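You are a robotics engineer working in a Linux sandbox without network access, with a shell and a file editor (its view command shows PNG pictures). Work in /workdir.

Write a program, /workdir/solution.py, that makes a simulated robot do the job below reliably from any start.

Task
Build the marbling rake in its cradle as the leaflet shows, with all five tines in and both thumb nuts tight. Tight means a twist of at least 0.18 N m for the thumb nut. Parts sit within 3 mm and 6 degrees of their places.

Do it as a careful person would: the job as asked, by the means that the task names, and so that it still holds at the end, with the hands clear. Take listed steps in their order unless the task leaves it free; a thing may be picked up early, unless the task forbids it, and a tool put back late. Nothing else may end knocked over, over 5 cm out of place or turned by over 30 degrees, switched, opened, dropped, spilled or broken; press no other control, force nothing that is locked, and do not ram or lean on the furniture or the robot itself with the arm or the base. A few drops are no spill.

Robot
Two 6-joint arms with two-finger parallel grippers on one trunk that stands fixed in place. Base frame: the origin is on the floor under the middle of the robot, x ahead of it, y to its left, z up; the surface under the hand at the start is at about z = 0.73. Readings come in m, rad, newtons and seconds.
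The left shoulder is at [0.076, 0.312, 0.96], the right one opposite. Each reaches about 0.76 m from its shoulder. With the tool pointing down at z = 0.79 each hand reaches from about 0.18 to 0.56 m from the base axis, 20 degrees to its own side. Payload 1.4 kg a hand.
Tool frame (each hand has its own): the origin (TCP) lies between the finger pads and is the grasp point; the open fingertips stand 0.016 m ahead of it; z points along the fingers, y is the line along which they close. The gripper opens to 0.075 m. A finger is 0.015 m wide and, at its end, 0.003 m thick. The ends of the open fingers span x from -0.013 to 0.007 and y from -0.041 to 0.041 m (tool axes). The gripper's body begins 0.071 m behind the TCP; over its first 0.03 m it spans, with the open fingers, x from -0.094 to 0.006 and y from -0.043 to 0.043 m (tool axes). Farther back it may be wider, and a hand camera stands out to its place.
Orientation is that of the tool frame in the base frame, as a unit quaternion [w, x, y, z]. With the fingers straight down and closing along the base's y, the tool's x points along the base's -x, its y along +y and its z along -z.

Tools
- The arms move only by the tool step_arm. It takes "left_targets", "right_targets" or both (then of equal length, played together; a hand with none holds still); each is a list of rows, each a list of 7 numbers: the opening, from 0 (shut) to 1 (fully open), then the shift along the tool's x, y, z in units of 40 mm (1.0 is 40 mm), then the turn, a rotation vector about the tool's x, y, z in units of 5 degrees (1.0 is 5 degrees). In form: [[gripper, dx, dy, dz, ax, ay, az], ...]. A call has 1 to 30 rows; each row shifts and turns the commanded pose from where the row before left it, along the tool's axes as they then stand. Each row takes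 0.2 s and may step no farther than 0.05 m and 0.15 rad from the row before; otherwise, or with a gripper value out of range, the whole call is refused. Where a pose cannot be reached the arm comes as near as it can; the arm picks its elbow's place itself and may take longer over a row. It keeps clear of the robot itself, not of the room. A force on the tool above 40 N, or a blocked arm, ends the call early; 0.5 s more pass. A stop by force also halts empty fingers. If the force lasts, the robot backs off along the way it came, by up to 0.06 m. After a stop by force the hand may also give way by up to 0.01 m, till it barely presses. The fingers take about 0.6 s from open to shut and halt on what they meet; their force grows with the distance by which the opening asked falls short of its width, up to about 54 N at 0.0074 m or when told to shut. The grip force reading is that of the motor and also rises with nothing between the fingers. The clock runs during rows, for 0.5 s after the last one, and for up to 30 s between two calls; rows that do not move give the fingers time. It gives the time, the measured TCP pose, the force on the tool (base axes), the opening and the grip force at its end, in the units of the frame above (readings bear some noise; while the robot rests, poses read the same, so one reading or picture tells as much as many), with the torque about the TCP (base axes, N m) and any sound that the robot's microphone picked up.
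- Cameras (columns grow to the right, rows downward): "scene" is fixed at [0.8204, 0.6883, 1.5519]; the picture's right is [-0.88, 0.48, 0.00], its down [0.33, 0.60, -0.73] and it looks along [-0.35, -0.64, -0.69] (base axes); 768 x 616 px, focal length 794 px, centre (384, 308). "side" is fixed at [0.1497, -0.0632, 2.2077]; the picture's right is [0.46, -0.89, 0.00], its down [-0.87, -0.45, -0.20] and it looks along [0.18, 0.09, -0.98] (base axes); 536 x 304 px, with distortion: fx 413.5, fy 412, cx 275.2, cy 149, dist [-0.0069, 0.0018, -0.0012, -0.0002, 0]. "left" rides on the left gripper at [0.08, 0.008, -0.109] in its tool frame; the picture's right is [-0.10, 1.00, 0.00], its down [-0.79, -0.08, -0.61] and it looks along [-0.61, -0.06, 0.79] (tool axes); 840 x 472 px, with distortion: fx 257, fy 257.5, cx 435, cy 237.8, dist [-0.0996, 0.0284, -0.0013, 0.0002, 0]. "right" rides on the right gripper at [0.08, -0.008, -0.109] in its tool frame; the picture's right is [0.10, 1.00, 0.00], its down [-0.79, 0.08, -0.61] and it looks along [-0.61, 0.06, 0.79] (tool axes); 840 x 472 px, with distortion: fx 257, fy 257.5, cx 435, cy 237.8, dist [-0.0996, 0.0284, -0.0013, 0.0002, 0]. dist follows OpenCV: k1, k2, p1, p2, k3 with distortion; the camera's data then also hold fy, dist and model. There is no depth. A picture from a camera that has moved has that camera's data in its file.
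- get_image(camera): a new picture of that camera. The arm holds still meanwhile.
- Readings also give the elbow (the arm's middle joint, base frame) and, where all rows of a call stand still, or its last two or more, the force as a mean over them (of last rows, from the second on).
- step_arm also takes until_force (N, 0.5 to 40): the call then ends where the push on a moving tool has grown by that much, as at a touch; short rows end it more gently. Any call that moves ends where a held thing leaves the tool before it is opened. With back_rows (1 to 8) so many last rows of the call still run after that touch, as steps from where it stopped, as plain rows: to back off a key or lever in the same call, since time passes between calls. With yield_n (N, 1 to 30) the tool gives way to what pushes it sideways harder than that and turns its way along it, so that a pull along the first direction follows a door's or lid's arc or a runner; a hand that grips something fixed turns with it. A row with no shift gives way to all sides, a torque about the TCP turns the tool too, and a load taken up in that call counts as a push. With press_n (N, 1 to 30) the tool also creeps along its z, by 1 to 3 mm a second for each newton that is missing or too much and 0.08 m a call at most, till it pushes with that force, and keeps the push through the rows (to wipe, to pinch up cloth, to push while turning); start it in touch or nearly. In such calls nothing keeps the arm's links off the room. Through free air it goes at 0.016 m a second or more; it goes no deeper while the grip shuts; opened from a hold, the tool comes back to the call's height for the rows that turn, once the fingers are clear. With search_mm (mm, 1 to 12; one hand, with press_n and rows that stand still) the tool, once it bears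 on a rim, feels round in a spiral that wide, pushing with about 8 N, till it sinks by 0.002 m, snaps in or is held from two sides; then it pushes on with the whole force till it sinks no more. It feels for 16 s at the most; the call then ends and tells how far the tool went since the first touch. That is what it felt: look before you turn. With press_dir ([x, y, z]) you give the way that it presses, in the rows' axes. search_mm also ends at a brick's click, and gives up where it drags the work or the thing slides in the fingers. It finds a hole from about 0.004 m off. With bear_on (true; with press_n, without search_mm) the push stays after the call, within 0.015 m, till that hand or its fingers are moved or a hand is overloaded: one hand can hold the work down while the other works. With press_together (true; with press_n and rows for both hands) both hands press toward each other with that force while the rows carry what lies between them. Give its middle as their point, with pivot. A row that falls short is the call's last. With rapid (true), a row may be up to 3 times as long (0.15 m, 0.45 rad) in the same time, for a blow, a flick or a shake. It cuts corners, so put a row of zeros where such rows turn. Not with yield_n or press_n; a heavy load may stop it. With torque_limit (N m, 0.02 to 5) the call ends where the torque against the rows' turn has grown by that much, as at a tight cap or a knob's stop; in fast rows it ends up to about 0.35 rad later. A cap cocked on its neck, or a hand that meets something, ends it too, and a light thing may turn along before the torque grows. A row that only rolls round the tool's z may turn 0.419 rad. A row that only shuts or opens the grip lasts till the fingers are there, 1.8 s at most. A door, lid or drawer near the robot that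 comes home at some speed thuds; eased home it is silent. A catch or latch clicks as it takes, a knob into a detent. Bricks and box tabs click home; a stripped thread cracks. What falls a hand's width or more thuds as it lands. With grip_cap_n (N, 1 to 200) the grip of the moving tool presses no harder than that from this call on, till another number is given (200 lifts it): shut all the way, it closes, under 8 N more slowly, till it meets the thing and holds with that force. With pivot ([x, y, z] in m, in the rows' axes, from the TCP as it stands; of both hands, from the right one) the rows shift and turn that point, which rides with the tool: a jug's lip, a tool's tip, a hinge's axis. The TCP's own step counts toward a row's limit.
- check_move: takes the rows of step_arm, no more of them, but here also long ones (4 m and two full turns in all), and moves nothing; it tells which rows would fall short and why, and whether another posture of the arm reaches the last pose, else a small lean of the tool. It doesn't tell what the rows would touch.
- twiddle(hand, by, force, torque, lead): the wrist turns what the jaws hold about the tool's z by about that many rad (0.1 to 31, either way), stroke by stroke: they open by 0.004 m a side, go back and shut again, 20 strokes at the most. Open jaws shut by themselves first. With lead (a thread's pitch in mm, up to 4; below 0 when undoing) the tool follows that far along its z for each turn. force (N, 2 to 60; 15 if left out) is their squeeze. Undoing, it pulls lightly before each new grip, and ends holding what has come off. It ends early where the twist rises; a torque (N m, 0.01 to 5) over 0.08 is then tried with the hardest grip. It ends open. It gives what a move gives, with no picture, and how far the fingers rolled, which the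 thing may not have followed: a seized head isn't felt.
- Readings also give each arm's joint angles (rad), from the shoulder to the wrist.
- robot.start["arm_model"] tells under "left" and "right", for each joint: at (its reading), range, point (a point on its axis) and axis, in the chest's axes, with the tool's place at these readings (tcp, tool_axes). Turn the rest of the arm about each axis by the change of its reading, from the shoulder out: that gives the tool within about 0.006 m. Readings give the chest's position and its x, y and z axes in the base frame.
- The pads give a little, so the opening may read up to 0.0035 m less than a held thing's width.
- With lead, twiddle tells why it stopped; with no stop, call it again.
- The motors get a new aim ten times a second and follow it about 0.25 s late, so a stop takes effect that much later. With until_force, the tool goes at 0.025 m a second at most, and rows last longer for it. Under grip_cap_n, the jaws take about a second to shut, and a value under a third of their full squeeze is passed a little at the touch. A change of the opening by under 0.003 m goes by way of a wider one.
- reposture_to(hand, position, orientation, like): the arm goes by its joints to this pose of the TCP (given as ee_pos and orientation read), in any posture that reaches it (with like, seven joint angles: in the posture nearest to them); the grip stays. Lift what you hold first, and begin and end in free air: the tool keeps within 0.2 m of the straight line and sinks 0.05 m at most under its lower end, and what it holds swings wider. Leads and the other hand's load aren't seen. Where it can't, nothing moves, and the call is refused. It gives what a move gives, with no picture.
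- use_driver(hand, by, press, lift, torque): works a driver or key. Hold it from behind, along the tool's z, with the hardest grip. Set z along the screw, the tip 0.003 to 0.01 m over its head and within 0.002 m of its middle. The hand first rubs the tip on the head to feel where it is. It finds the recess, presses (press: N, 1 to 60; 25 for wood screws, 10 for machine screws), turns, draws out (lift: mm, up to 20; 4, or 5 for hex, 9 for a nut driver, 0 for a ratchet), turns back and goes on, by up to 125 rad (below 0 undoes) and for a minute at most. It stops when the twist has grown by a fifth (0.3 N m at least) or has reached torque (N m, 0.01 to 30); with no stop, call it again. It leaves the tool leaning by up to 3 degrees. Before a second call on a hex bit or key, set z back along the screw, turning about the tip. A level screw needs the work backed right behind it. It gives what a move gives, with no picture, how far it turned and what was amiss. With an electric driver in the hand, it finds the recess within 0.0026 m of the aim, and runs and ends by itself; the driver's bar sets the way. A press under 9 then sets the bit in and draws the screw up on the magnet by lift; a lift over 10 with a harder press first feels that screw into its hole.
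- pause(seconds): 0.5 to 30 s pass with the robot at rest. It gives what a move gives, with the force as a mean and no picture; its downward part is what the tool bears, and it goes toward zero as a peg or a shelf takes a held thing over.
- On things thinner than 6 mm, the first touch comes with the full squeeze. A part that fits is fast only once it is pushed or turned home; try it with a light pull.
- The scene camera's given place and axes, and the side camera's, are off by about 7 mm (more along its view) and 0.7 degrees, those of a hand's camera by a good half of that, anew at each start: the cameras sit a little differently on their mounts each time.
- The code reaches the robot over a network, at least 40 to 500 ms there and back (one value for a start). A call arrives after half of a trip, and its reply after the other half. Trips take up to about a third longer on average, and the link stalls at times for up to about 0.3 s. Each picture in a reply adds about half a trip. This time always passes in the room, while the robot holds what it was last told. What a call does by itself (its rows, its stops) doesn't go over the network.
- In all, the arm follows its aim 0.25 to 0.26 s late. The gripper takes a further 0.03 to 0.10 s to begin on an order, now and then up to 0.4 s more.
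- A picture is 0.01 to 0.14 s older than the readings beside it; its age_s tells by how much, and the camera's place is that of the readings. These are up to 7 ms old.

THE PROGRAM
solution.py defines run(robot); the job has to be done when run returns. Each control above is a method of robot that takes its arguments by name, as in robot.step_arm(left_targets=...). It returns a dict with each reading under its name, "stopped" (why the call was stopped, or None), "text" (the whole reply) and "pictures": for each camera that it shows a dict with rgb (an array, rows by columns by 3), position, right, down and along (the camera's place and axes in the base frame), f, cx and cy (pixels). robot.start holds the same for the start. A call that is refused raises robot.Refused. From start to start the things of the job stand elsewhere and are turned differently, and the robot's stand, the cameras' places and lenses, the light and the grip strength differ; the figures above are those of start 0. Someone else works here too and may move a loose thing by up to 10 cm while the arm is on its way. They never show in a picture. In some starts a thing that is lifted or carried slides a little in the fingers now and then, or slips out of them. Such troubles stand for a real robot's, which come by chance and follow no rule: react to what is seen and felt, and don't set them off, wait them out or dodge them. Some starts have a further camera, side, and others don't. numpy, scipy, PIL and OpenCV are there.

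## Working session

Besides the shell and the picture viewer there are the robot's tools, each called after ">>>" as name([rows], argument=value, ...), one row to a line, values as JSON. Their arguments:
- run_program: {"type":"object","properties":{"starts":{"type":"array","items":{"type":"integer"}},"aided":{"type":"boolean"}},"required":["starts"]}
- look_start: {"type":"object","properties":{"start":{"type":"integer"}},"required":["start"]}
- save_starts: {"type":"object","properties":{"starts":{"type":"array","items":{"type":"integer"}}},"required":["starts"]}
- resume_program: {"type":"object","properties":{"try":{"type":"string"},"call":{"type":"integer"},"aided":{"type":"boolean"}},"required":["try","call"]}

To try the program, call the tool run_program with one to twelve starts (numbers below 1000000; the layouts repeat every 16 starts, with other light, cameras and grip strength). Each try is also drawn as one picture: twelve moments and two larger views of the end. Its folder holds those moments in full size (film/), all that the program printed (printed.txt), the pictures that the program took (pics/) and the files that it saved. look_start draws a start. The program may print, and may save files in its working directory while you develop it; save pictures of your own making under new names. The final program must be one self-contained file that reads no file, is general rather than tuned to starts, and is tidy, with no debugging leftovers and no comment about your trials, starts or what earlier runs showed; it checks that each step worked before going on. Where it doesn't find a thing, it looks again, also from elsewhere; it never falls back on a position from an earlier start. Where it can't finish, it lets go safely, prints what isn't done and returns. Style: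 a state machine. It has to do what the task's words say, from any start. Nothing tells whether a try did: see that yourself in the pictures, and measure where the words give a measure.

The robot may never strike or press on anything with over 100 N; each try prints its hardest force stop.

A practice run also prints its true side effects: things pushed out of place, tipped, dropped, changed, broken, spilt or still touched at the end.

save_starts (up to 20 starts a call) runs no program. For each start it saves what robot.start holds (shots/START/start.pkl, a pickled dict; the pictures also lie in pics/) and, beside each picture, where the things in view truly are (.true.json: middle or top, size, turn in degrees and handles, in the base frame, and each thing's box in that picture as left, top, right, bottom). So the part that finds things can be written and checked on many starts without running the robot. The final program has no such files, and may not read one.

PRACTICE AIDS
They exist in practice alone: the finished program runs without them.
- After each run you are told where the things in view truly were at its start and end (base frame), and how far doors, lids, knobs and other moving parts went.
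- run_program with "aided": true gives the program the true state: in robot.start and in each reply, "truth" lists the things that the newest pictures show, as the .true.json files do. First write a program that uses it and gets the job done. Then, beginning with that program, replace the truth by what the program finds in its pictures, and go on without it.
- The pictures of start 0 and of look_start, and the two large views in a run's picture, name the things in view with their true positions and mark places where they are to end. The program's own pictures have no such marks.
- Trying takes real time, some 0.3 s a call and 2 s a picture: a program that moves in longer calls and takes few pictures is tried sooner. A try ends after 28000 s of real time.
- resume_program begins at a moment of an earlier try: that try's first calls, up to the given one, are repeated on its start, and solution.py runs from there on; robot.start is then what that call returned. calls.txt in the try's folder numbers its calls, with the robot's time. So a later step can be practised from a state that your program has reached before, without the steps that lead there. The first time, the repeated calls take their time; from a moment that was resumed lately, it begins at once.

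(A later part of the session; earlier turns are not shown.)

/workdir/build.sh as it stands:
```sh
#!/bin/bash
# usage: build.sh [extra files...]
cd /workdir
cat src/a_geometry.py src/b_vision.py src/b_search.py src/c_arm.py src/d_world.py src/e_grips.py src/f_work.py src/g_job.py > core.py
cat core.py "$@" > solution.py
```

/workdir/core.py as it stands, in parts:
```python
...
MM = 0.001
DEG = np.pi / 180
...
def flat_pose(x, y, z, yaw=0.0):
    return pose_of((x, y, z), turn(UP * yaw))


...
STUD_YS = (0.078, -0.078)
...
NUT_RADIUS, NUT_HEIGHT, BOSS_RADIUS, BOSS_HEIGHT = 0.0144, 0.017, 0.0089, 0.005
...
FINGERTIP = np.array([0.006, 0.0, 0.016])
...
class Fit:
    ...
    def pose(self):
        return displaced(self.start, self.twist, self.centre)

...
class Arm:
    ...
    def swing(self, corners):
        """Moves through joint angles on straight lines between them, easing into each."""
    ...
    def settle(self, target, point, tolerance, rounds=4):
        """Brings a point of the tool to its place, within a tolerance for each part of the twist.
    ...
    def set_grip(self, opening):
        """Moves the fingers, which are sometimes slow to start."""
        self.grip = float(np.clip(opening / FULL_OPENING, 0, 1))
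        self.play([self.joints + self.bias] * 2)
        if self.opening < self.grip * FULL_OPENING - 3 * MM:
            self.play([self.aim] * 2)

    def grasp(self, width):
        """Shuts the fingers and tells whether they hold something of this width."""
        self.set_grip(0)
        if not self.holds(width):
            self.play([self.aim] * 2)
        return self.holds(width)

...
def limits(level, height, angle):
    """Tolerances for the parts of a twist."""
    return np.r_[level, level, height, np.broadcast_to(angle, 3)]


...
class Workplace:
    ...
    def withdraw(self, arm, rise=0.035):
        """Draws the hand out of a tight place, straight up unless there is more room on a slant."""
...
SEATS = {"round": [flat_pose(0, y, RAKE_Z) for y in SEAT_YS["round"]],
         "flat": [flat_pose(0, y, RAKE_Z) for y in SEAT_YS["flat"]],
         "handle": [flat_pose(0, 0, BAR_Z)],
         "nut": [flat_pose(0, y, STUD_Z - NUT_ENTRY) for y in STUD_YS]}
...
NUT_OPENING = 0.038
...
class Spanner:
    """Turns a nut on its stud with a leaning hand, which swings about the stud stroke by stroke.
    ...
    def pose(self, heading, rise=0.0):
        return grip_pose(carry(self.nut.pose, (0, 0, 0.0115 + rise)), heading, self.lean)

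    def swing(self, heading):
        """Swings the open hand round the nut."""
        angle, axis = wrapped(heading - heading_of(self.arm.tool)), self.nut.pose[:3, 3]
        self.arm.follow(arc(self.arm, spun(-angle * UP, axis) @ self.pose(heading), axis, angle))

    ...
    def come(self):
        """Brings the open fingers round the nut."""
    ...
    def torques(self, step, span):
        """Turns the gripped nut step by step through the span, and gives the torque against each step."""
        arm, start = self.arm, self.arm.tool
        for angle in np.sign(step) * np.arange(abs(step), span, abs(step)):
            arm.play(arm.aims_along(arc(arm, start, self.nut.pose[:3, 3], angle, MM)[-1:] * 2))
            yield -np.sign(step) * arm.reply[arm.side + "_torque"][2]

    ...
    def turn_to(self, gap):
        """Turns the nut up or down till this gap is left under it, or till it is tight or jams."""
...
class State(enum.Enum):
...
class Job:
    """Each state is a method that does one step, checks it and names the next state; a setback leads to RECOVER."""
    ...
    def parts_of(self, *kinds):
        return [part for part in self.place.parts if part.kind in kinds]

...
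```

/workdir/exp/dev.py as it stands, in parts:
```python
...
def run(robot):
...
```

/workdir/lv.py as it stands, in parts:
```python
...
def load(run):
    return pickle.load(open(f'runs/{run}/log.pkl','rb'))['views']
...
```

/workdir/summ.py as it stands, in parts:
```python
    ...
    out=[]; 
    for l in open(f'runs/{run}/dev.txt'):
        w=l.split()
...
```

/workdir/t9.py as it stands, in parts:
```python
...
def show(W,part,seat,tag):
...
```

```bash
cd /workdir && cat exp/nutlab.py | head -70; ls *.md *.txt 2>/dev/null; for d in runs/02[0-9]_* runs/030_*; do [ -f $d/dev.txt ] && grep -H "tight\|jammed" $d/dev.txt | grep stroke | sed 's#runs/##; s#/dev.txt##' | cut -c1-260; done | tail -110
```

```text
class Lab:
    def __init__(self, robot):
        self.robot = robot
        self.job, state = restore(robot)
        self.W = self.job.place
        for arm in self.W.arms:
            if abs(np.array(arm.reply[arm.side + '_joint angles']) - robot.start[arm.side + '_joint angles']).max() > 0.002:
                arm.take(robot.start); arm.relax(False)
        self.B, self.A = self.job.parts_of('nut')
        if self.A.pose[1, 3] < 0: self.A, self.B = self.B, self.A
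    def sweep(self, tag, step, most, stop=9, every=2):
        arm = self.arm; start = arm.tool; out = []
        for k, a in enumerate(np.arange(step, most + step / 2, step)):
            arm.play(arm.aims_along(arc(arm, start, self.axis, a * DEG, MM)[-1:] * 2)); r = arm.reply
            T = r[arm.side + '_torque'][2]
            last = abs(T) > stop or abs(a - most) < abs(step) / 2
            s = '%.0f:%.2f' % (twist_between(start, arm.tool)[5] / DEG, T)
            if k % every == every - 1 or last:
                self.W.look(arm)
                s += str([(int(t[1]), t[2], round(t[0][2] * 1000) - 800) for t in truth_of(self.robot, 'thumb nut')][self.index]).replace(' ', '')
            out.append(s)
            if last: break
        print('T', tag, ' '.join(out), [(t[0][2], t[2]) for t in truth_of(self.robot, 'handle bar')])
    def grab(self, nut, back):
        s = Spanner(self.W, nut); s.heading -= back * DEG; arm = self.arm = s.arm
        s.come(); arm.settle(s.home(), FINGERTIP, limits(1.5 * MM, 1.5 * MM, 0.03), 2)
        arm.set_grip(0); self.axis = nut.pose[:3, 3]; self.index = int(nut is self.B)
    def leave(self):
        self.arm.set_grip(NUT_OPENING); self.W.withdraw(self.arm, 0.025)
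        W = self.W; view = W.look(self.arm); bar = self.job.parts_of('handle')[0]
        rake = Fit(RAKE, np.eye(4), [view], spread(MM, (0.003, 0.03, 0.005)), (0, 0, RAKE_Z), W.things()).refine(3).pose
        out = []
        for p in (self.A, bar, self.B):
            f = W.fit(p, view, spread((MM, MM, 0.8 * MM), 0.02)).refine(3)
            pts = [(0, 0.078, 0.01), (0, -0.078, 0.01)] if p is bar else [(0, 0, 0)]
            if p is bar and f.pose[1, 1] < 0: pts = pts[::-1]
            out.append(str(np.round((carry(inverse(rake) @ f.pose, pts)[:, 2] - 0.819) * 1000, 2)) + '%.2f/%d' % (f.support, f.count))
        print('T    heights', *out)
an3.txt
028_start66:0.24 0.34 0.29 0.37 0.40 0.42 0.52 0.53 0.58 0.61 b0.16 b0.35 b0.50 0.38 0.64    stroke 0.078 -64 gap -0.3 tight 
028_start66:0.30 0.41 0.44 0.49 0.46 0.49 0.49 0.55 0.57 0.61 b0.14 b0.34 b0.45 0.37 0.64    stroke -0.078 -110 gap -0.7 tight 
028_start68:0.23 0.35 0.34 0.41 0.42 0.43 0.52 0.56 0.62 b0.26 b0.46 b0.47 0.27 0.47 0.63    stroke 0.078 -83 gap -0.1 tight 
028_start68:0.21 0.29 0.28 0.30 0.34 0.27 0.28 0.32 0.35 0.35 0.39 0.34 0.36 0.41 0.38 0.38 0.45 0.62 b0.16 b0.15 b0.37 b0.38 0.28 0.48 0.95    stroke -0.078 -110 gap -0.5 tight 
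028_start70:0.23 0.29 0.31 0.36 0.40 0.43 0.48 0.56 0.53 0.60 0.66 b0.23 b0.42 b0.47 0.42 0.65    stroke 0.078 -99 gap -0.3 tight 
028_start70:0.27 0.41 0.44 0.44 0.48 0.44 0.51 0.54 0.64 b0.21 b0.36 b0.45 0.31 0.52 0.59 0.61    stroke -0.078 -110 gap -0.7 tight 
028_start79:0.20 0.26 0.36 0.36 0.59 0.43 0.54 0.54 0.59 0.60 0.51 0.82 b0.22 b0.34 b0.58 0.42 0.86    stroke 0.078 -94 gap -0.2 tight 
028_start79:0.27 0.35 0.44 0.39 0.41 0.42 0.42 0.51 0.62 b0.10 b0.36 b0.37 0.37 0.43 0.53 0.58 0.65    stroke -0.078 -110 gap -0.7 tight 
028_start82:0.27 0.28 0.31 0.40 0.35 0.49 0.51 0.59 0.59 0.67 b0.20 b0.36 b0.41 0.26 0.58 0.73    stroke 0.078 -85 gap -0.3 tight 
028_start82:0.27 0.47 0.60 0.55 0.55 0.64 b0.24 b0.35 b0.42 0.40 0.54 0.61    stroke -0.078 -110 gap -0.6 tight 
028_start83:0.21 0.25 0.34 0.35 0.41 0.48 0.41 0.52 0.49 0.53 0.55 0.62 b0.23 b0.36 b0.50 0.39 0.61    stroke 0.078 -71 gap -0.3 tight 
028_start83:0.37 0.53 0.58 0.59 0.60 0.53 0.70 b0.25 b0.41 b0.52 0.50 0.63    stroke -0.078 -110 gap -0.6 tight 
028_start95:0.27 0.30 0.32 0.50 0.33 0.37 0.46 0.65 b0.21 b0.36 b0.43 0.27 0.45 0.52 0.56 0.69    stroke 0.078 -62 gap -0.3 tight 
028_start95:0.28 0.50 0.53 0.56 0.55 0.54 0.58 0.64 b0.20 b0.41 b0.48 0.36 0.61    stroke -0.078 -110 gap -0.7 tight 
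028_start98:0.24 0.45 0.37 0.35 0.41 0.41 0.48 0.54 0.50 0.49 0.58 0.67 b0.18 b0.36 b0.50 0.39 0.61    stroke 0.078 -76 gap -0.2 tight 
028_start98:0.35 0.41 0.49 0.51 0.54 0.53 0.60 0.55 0.59 0.65 b0.17 b0.39 b0.43 0.28 0.62    stroke -0.078 -110 gap -0.7 tight 
028_start99:0.22 0.29 0.31 0.36 0.41 0.51 0.43 0.48 0.61 b0.21 b0.35 b0.40 0.31 0.54 0.51 0.48 0.42 0.52 0.63    stroke 0.078 -55 gap -0.3 tight 
028_start99:0.23 0.32 0.34 0.37 0.39 0.42 0.40 0.41 0.38 0.40 0.45 0.50 0.49 0.58 0.58 0.54 0.68 b0.20 b0.35 b0.46 0.23 0.64    stroke -0.078 -110 gap -0.7 tight 
030_start162:0.28 0.63 b0.25 b0.40 b0.50 0.34 0.65    stroke 0.078 -86 gap 0.0 tight 
030_start162:0.16 0.26 0.27 0.29 0.31 0.30 0.33 0.27 0.31 0.30 0.39 0.36 0.35 0.34 0.69 b0.19 b0.26 b0.23 b0.28 b0.39 b0.31 0.25 0.32 0.37 0.67 1.02 b0.20 b0.24 b0.31 b0.27 b0.28 b0.28 0.20 0.31 0.36 0.72    stroke -0.078 -110 gap -0.5  jammed
030_start162:0.59 0.85 b0.01 b0.07 b0.09 b0.08 b0.07 b0.07 0.13 0.11 0.62 0.94 b-0.00 b0.10 b0.07 b0.05 b0.05 b0.04 0.10 0.12 0.67    stroke 0.078 -100 gap 0.1  jammed
030_start162:0.21 0.31 0.33 0.39 0.43 0.46 0.52 0.52 0.58 0.62 b0.11 b0.34 b0.38 0.50 0.64    stroke -0.078 -110 gap -0.2 tight 
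030_start162:0.20 0.30 0.31 0.37 0.42 0.43 0.50 0.54 0.57 0.62 b0.23 b0.40 b0.48 0.29 0.63    stroke 0.078 -64 gap -0.1 tight 
030_start162:0.25 0.42 0.40 0.38 0.37 0.46 0.39 0.44 0.42 0.46 0.52 0.49 0.51 0.50 0.51 0.56 0.85 b0.15 b0.20 b0.40 b0.44 0.37 0.67    stroke -0.078 -110 gap -0.5 tight 
030_start178:0.30 0.31 0.33 0.37 0.47 0.48 0.52 0.56 0.55 0.55 0.57 0.43 0.43 0.49 0.63 b0.12 b0.28 b0.42 b0.54 0.41 0.64    stroke 0.078 -59 gap -0.3 tight 
030_start178:0.20 0.32 0.28 0.30 0.30 0.34 0.35 0.40 0.38 0.40 0.41 0.43 0.43 0.44 0.51 0.53 0.52 0.55 0.55 0.52 0.63 b0.20 b0.26 b0.43 b0.48 0.44 0.56 0.61    stroke -0.078 -110 gap -0.6 tight 
030_start86:0.28 0.22 0.30 0.41 0.33 0.49 0.43 0.52 0.64 b0.23 b0.31 b0.38 b0.39 0.35 0.54 0.63    stroke 0.078 -65 gap -0.2 tight 
030_start86:0.29 0.45 0.53 0.53 0.54 0.64 b0.26 b0.40 b0.44 0.30 0.56 0.58 0.65    stroke -0.078 -110 gap -0.7 tight 
030_start91:0.23 0.32 0.36 0.38 0.41 0.47 0.48 0.52 0.51 0.50 0.50 0.59 0.61 b0.15 b0.37 b0.50 0.37 0.60 0.67    stroke 0.078 -73 gap -0.3 tight 
030_start91:0.41 0.51 0.51 0.62 b0.21 b0.41 b0.40 0.30 0.61    stroke -0.078 -110 gap -0.7 tight 
```

```bash
cd /workdir && cat > exp/undo.py <<'E'


# ---- dev only: at the end of a finished try, turn each nut back and log the torque
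def _truth(self):
    r = self.robot.get_image(camera='scene')
    print('TRUTH', [(x['name'][:5], x['centre'][1], x['centre'][2], x['yaw'], x['tilt']) for x in r.get('truth', []) if x['name'][:5] in ('thumb', 'handl')])
def _back(self, s, fine=True):
    h = s.first - s.sweep * 0.9
    s.swing(h)
    s.arm.settle(s.pose(h), FINGERTIP, limits(1.5 * MM, 1.5 * MM, 0.03), 2)
    s.arm.grasp(2 * NUT_RADIUS)
    t = list(s.torques(3 * DEG, 40 * DEG)); t += list(s.torques(10 * DEG, 61 * DEG)); print(' median %.2f' % np.median(t))
    s.arm.set_grip(NUT_OPENING); _truth(self)
def _seek_built(self):
    W = self.place
    for kind in ('round', 'flat', 'handle'):
        for p, seat in zip(self.parts_of(kind), SEATS[kind]): p.pose = seat.copy()
    for p, y in zip(self.parts_of('nut'), STUD_YS): p.pose = flat_pose(0, y, p.floor)
    A, B = self.parts_of('nut')
    _truth(self)
    s = Spanner(W, A); s.turn_to(3.5 * MM); _truth(self)
    s.come(); _back(self, s); s.swing(s.across); W.withdraw(s.arm, 0.025)
    s = Spanner(W, B); s.come()
    for _ in range(3): _back(self, s)
    s.swing(s.across); W.withdraw(s.arm, 0.025)
    return State.FINISH
Job.seek = _seek_built
def main(robot):
    start = dict(robot.start)
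    start['pictures'] = {n: robot.get_image(camera=n)['pictures'][n] for n in ('scene', 'left', 'right')}
    if 'arm_model' not in start:
        start['arm_model'] = pickle.load(open('/workdir/shots/0/start.pkl', 'rb'))['arm_model']
    robot.start = start
    Job(robot).run()
E
./build.sh exp/dev.py exp/undo.py
```

```text
(no output)
```

>>> resume_program(try="031_start96", call=895, aided=true)

```text
start 96: the program ran to its end; ended at 2062 s after 191 calls; force stops 0; side effects: none; picture: runs/035_start96/film.png
truly, at the start (base frame, m): round tine middle [0.52, 0.22, 0.775], turned -90.0 degrees; round tine middle [0.52, 0.165, 0.775], turned -90.0 degrees; round tine middle [0.52, -0.22, 0.775], turned -90.0 degrees; flat tine middle [0.58, 0.195, 0.775], turned -90.0 degrees; flat tine middle [0.52, -0.165, 0.775], turned -90.0 degrees; handle bar middle [0.708, 0.154, 0.765], turned 96.0 degrees; thumb nut middle [0.47, 0.301, 0.738], turned 100.0 degrees; thumb nut middle [0.51, -0.082, 0.749], turned -36.0 degrees; rake head middle [0.555, 0.0, 0.804], turned -90.0 degrees; rake parts board middle [0.59, 0.0, 0.761], turned -90.0 degrees; purple poured coaster middle [0.565, 0.545, 0.734], turned -86.0 degrees
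truly, at the end (base frame, m): round tine middle [0.555, 0.052, 0.777], turned -122.0 degrees; round tine middle [0.555, 0.0, 0.777], turned -146.0 degrees; round tine middle [0.555, -0.052, 0.777], turned -67.0 degrees; flat tine middle [0.555, 0.026, 0.777], turned -90.0 degrees; flat tine middle [0.555, -0.026, 0.777], turned -90.0 degrees; handle bar middle [0.555, -0.001, 0.833], turned 90.0 degrees; thumb nut middle [0.555, 0.078, 0.831], turned 159.0 degrees; thumb nut middle [0.556, -0.078, 0.828], turned -167.0 degrees; orange poured coaster middle [0.575, -0.54, 0.734], turned -93.0 degrees; purple poured coaster middle [0.565, 0.545, 0.734], turned -86.0 degrees
Not done: a thumb nut is not tight; a thumb nut is not tight
  calls 191 time 582
```

```bash
cd /workdir && ./build.sh && tail -n +12 runs/035_start96/dev.txt | cut -c1-300
```

```text
9 l gauge c28 0.89  [ 0.9 -0.2 -1.5] 
10 l gauge c30 0.85  [-0.7 -0.1 -0.3] 
   stroke 0.078 110 gap 0.4  
   stroke 0.078 110 gap 0.8  
11 l gauge c42 0.88  [-0.   0.7 -0.5] 
   stroke 0.078 110 gap 1.2  
   stroke 0.078 110 gap 1.5  
12 l gauge c52 0.90  [-0.7 -0.3 -0.6] 
   stroke 0.078 110 gap 1.9  
   stroke 0.078 110 gap 2.3  
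   stroke 0.078 110 gap 2.7  
   stroke 0.078 110 gap 3.0  
13 l gauge c70 0.85  [ 0.6  0.4 -0.1] 
   stroke 0.078 110 gap 3.4  
   stroke 0.078 26 gap 3.5  
TRUTH [('handl', -0.001, 0.834, 90.0, 2), ('thumb', 0.078, 0.831, 61.0, 0), ('thumb', -0.078, 0.827, -100.0, 0)]
14 l gauge c84 0.91  [-0.4 -1.  -0.2] 
15 l gauge c86 0.90  [ 0.2 -0.2  1.6] 
b0.09 b0.08 b0.11 b0.03 b0.11 b0.09 b0.08 b0.11 b0.10 b0.10 b0.11 b0.08 b0.11 b0.13 b0.13 b0.07 b0.09 b0.07 b0.08  median 0.09
TRUTH [('handl', -0.001, 0.834, 90.0, 2), ('thumb', 0.078, 0.831, 159.0, 0), ('thumb', -0.078, 0.827, -100.0, 0)]
16 r gauge c115 0.83  [0.2 1.  0.4] 
17 r gauge c118 0.79  [ 0.  -0.7  0. ] 
b0.10 b0.09 b0.13 b0.16 b0.10 b0.12 b0.14 b0.06 b0.10 b0.11 b0.11 b0.11 b0.10 b0.06 b0.09 b0.10 b0.14 b0.07 b0.06  median 0.10
TRUTH [('handl', -0.001, 0.834, 90.0, 1), ('thumb', 0.078, 0.831, 159.0, 0), ('thumb', -0.078, 0.827, -2.0, 0)]
b0.08 b0.10 b0.13 b0.09 b0.12 b0.07 b0.07 b0.11 b0.10 b0.09 b0.10 b0.11 b0.14 b0.16 b0.11 b0.13 b0.09 b0.06 b0.09  median 0.10
TRUTH [('handl', 0.0, 0.833, 90.0, 0), ('thumb', 0.078, 0.831, 159.0, 0), ('thumb', -0.078, 0.827, 95.0, 0)]
b0.08 b0.09 b0.06 b0.15 b0.06 b0.11 b0.18 b0.12 b0.10 b0.10 b0.12 b0.13 b0.13 b0.11 b0.12 b0.15 b0.06 b0.08 b0.08  median 0.11
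TRUTH [('handl', -0.001, 0.833, 90.0, 0), ('thumb', 0.078, 0.831, 159.0, 0), ('thumb', -0.078, 0.828, -167.0, 0)]
== FINISH None c190 t577
Not done: a thumb nut is not tight; a thumb nut is not tight
```

```bash
cd /workdir && md5sum solution.py old/solution_run031_clean.py && python - <<'E'
import cv2, glob, os, numpy as np
rows=[]
for run in ('031_start94','031_start194'):
    fs=sorted(glob.glob(f'runs/{run}/pics/*.png'),key=lambda f:int(os.path.basename(f).split('_')[0]))
    fs=[f for f in fs if 'right' in f or 'left' in f]
    ims=[]
    # the last pictures of the inspection and late gauge views
    for f in [fs[-2], fs[-1], fs[-3]]:
        im=cv2.imread(f); im=(255*(im/255.)**0.6).astype(np.uint8)[::-1,::-1][150:472,120:720].copy()
        cv2.putText(im,run+' '+os.path.basename(f),(3,14),0,0.5,(0,0,255),1); ims.append(im)
    rows.append(np.hstack(ims))
cv2.imwrite('v/show.png',np.vstack(rows))
E
```

```text
a40622ef129aa1d4a89c1d28597122db  solution.py
a40622ef129aa1d4a89c1d28597122db  old/solution_run031_clean.py
```

View /workdir/v/show.png

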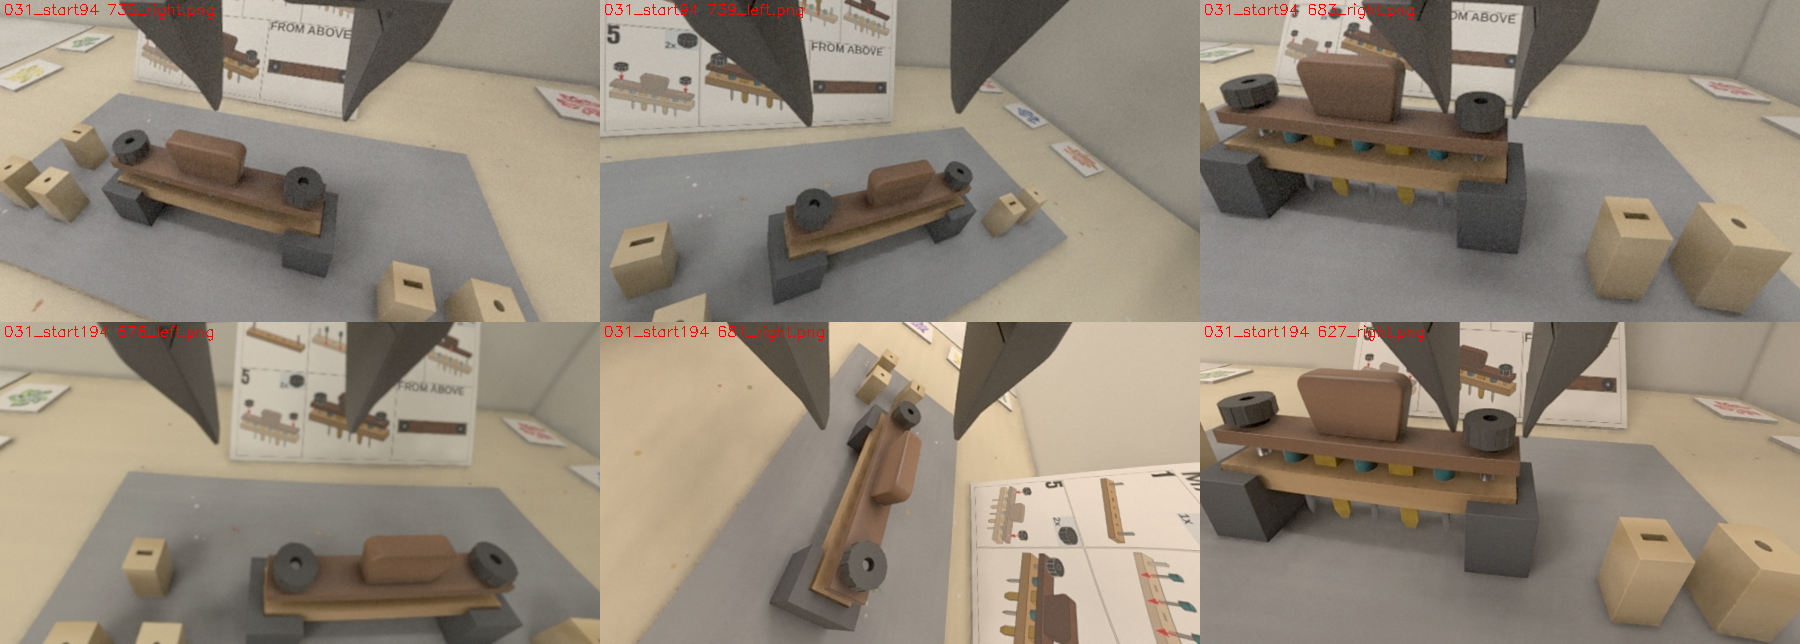

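```bash
cd /workdir && md5sum solution.py runs/031_start92/solution.py && python -m py_compile solution.py && grep -n -i "open(\|pickle\|truth\|debug\|start [0-9]" solution.py; grep -n "^import\|^from" solution.py
```

```text
a40622ef129aa1d4a89c1d28597122db  solution.py
a40622ef129aa1d4a89c1d28597122db  runs/031_start92/solution.py
12:import contextlib
13:import enum
14:import itertools
15:import typing
17:import cv2
18:import numpy as np
19:from scipy.spatial import ConvexHull
20:from scipy.spatial.transform import Rotation
```

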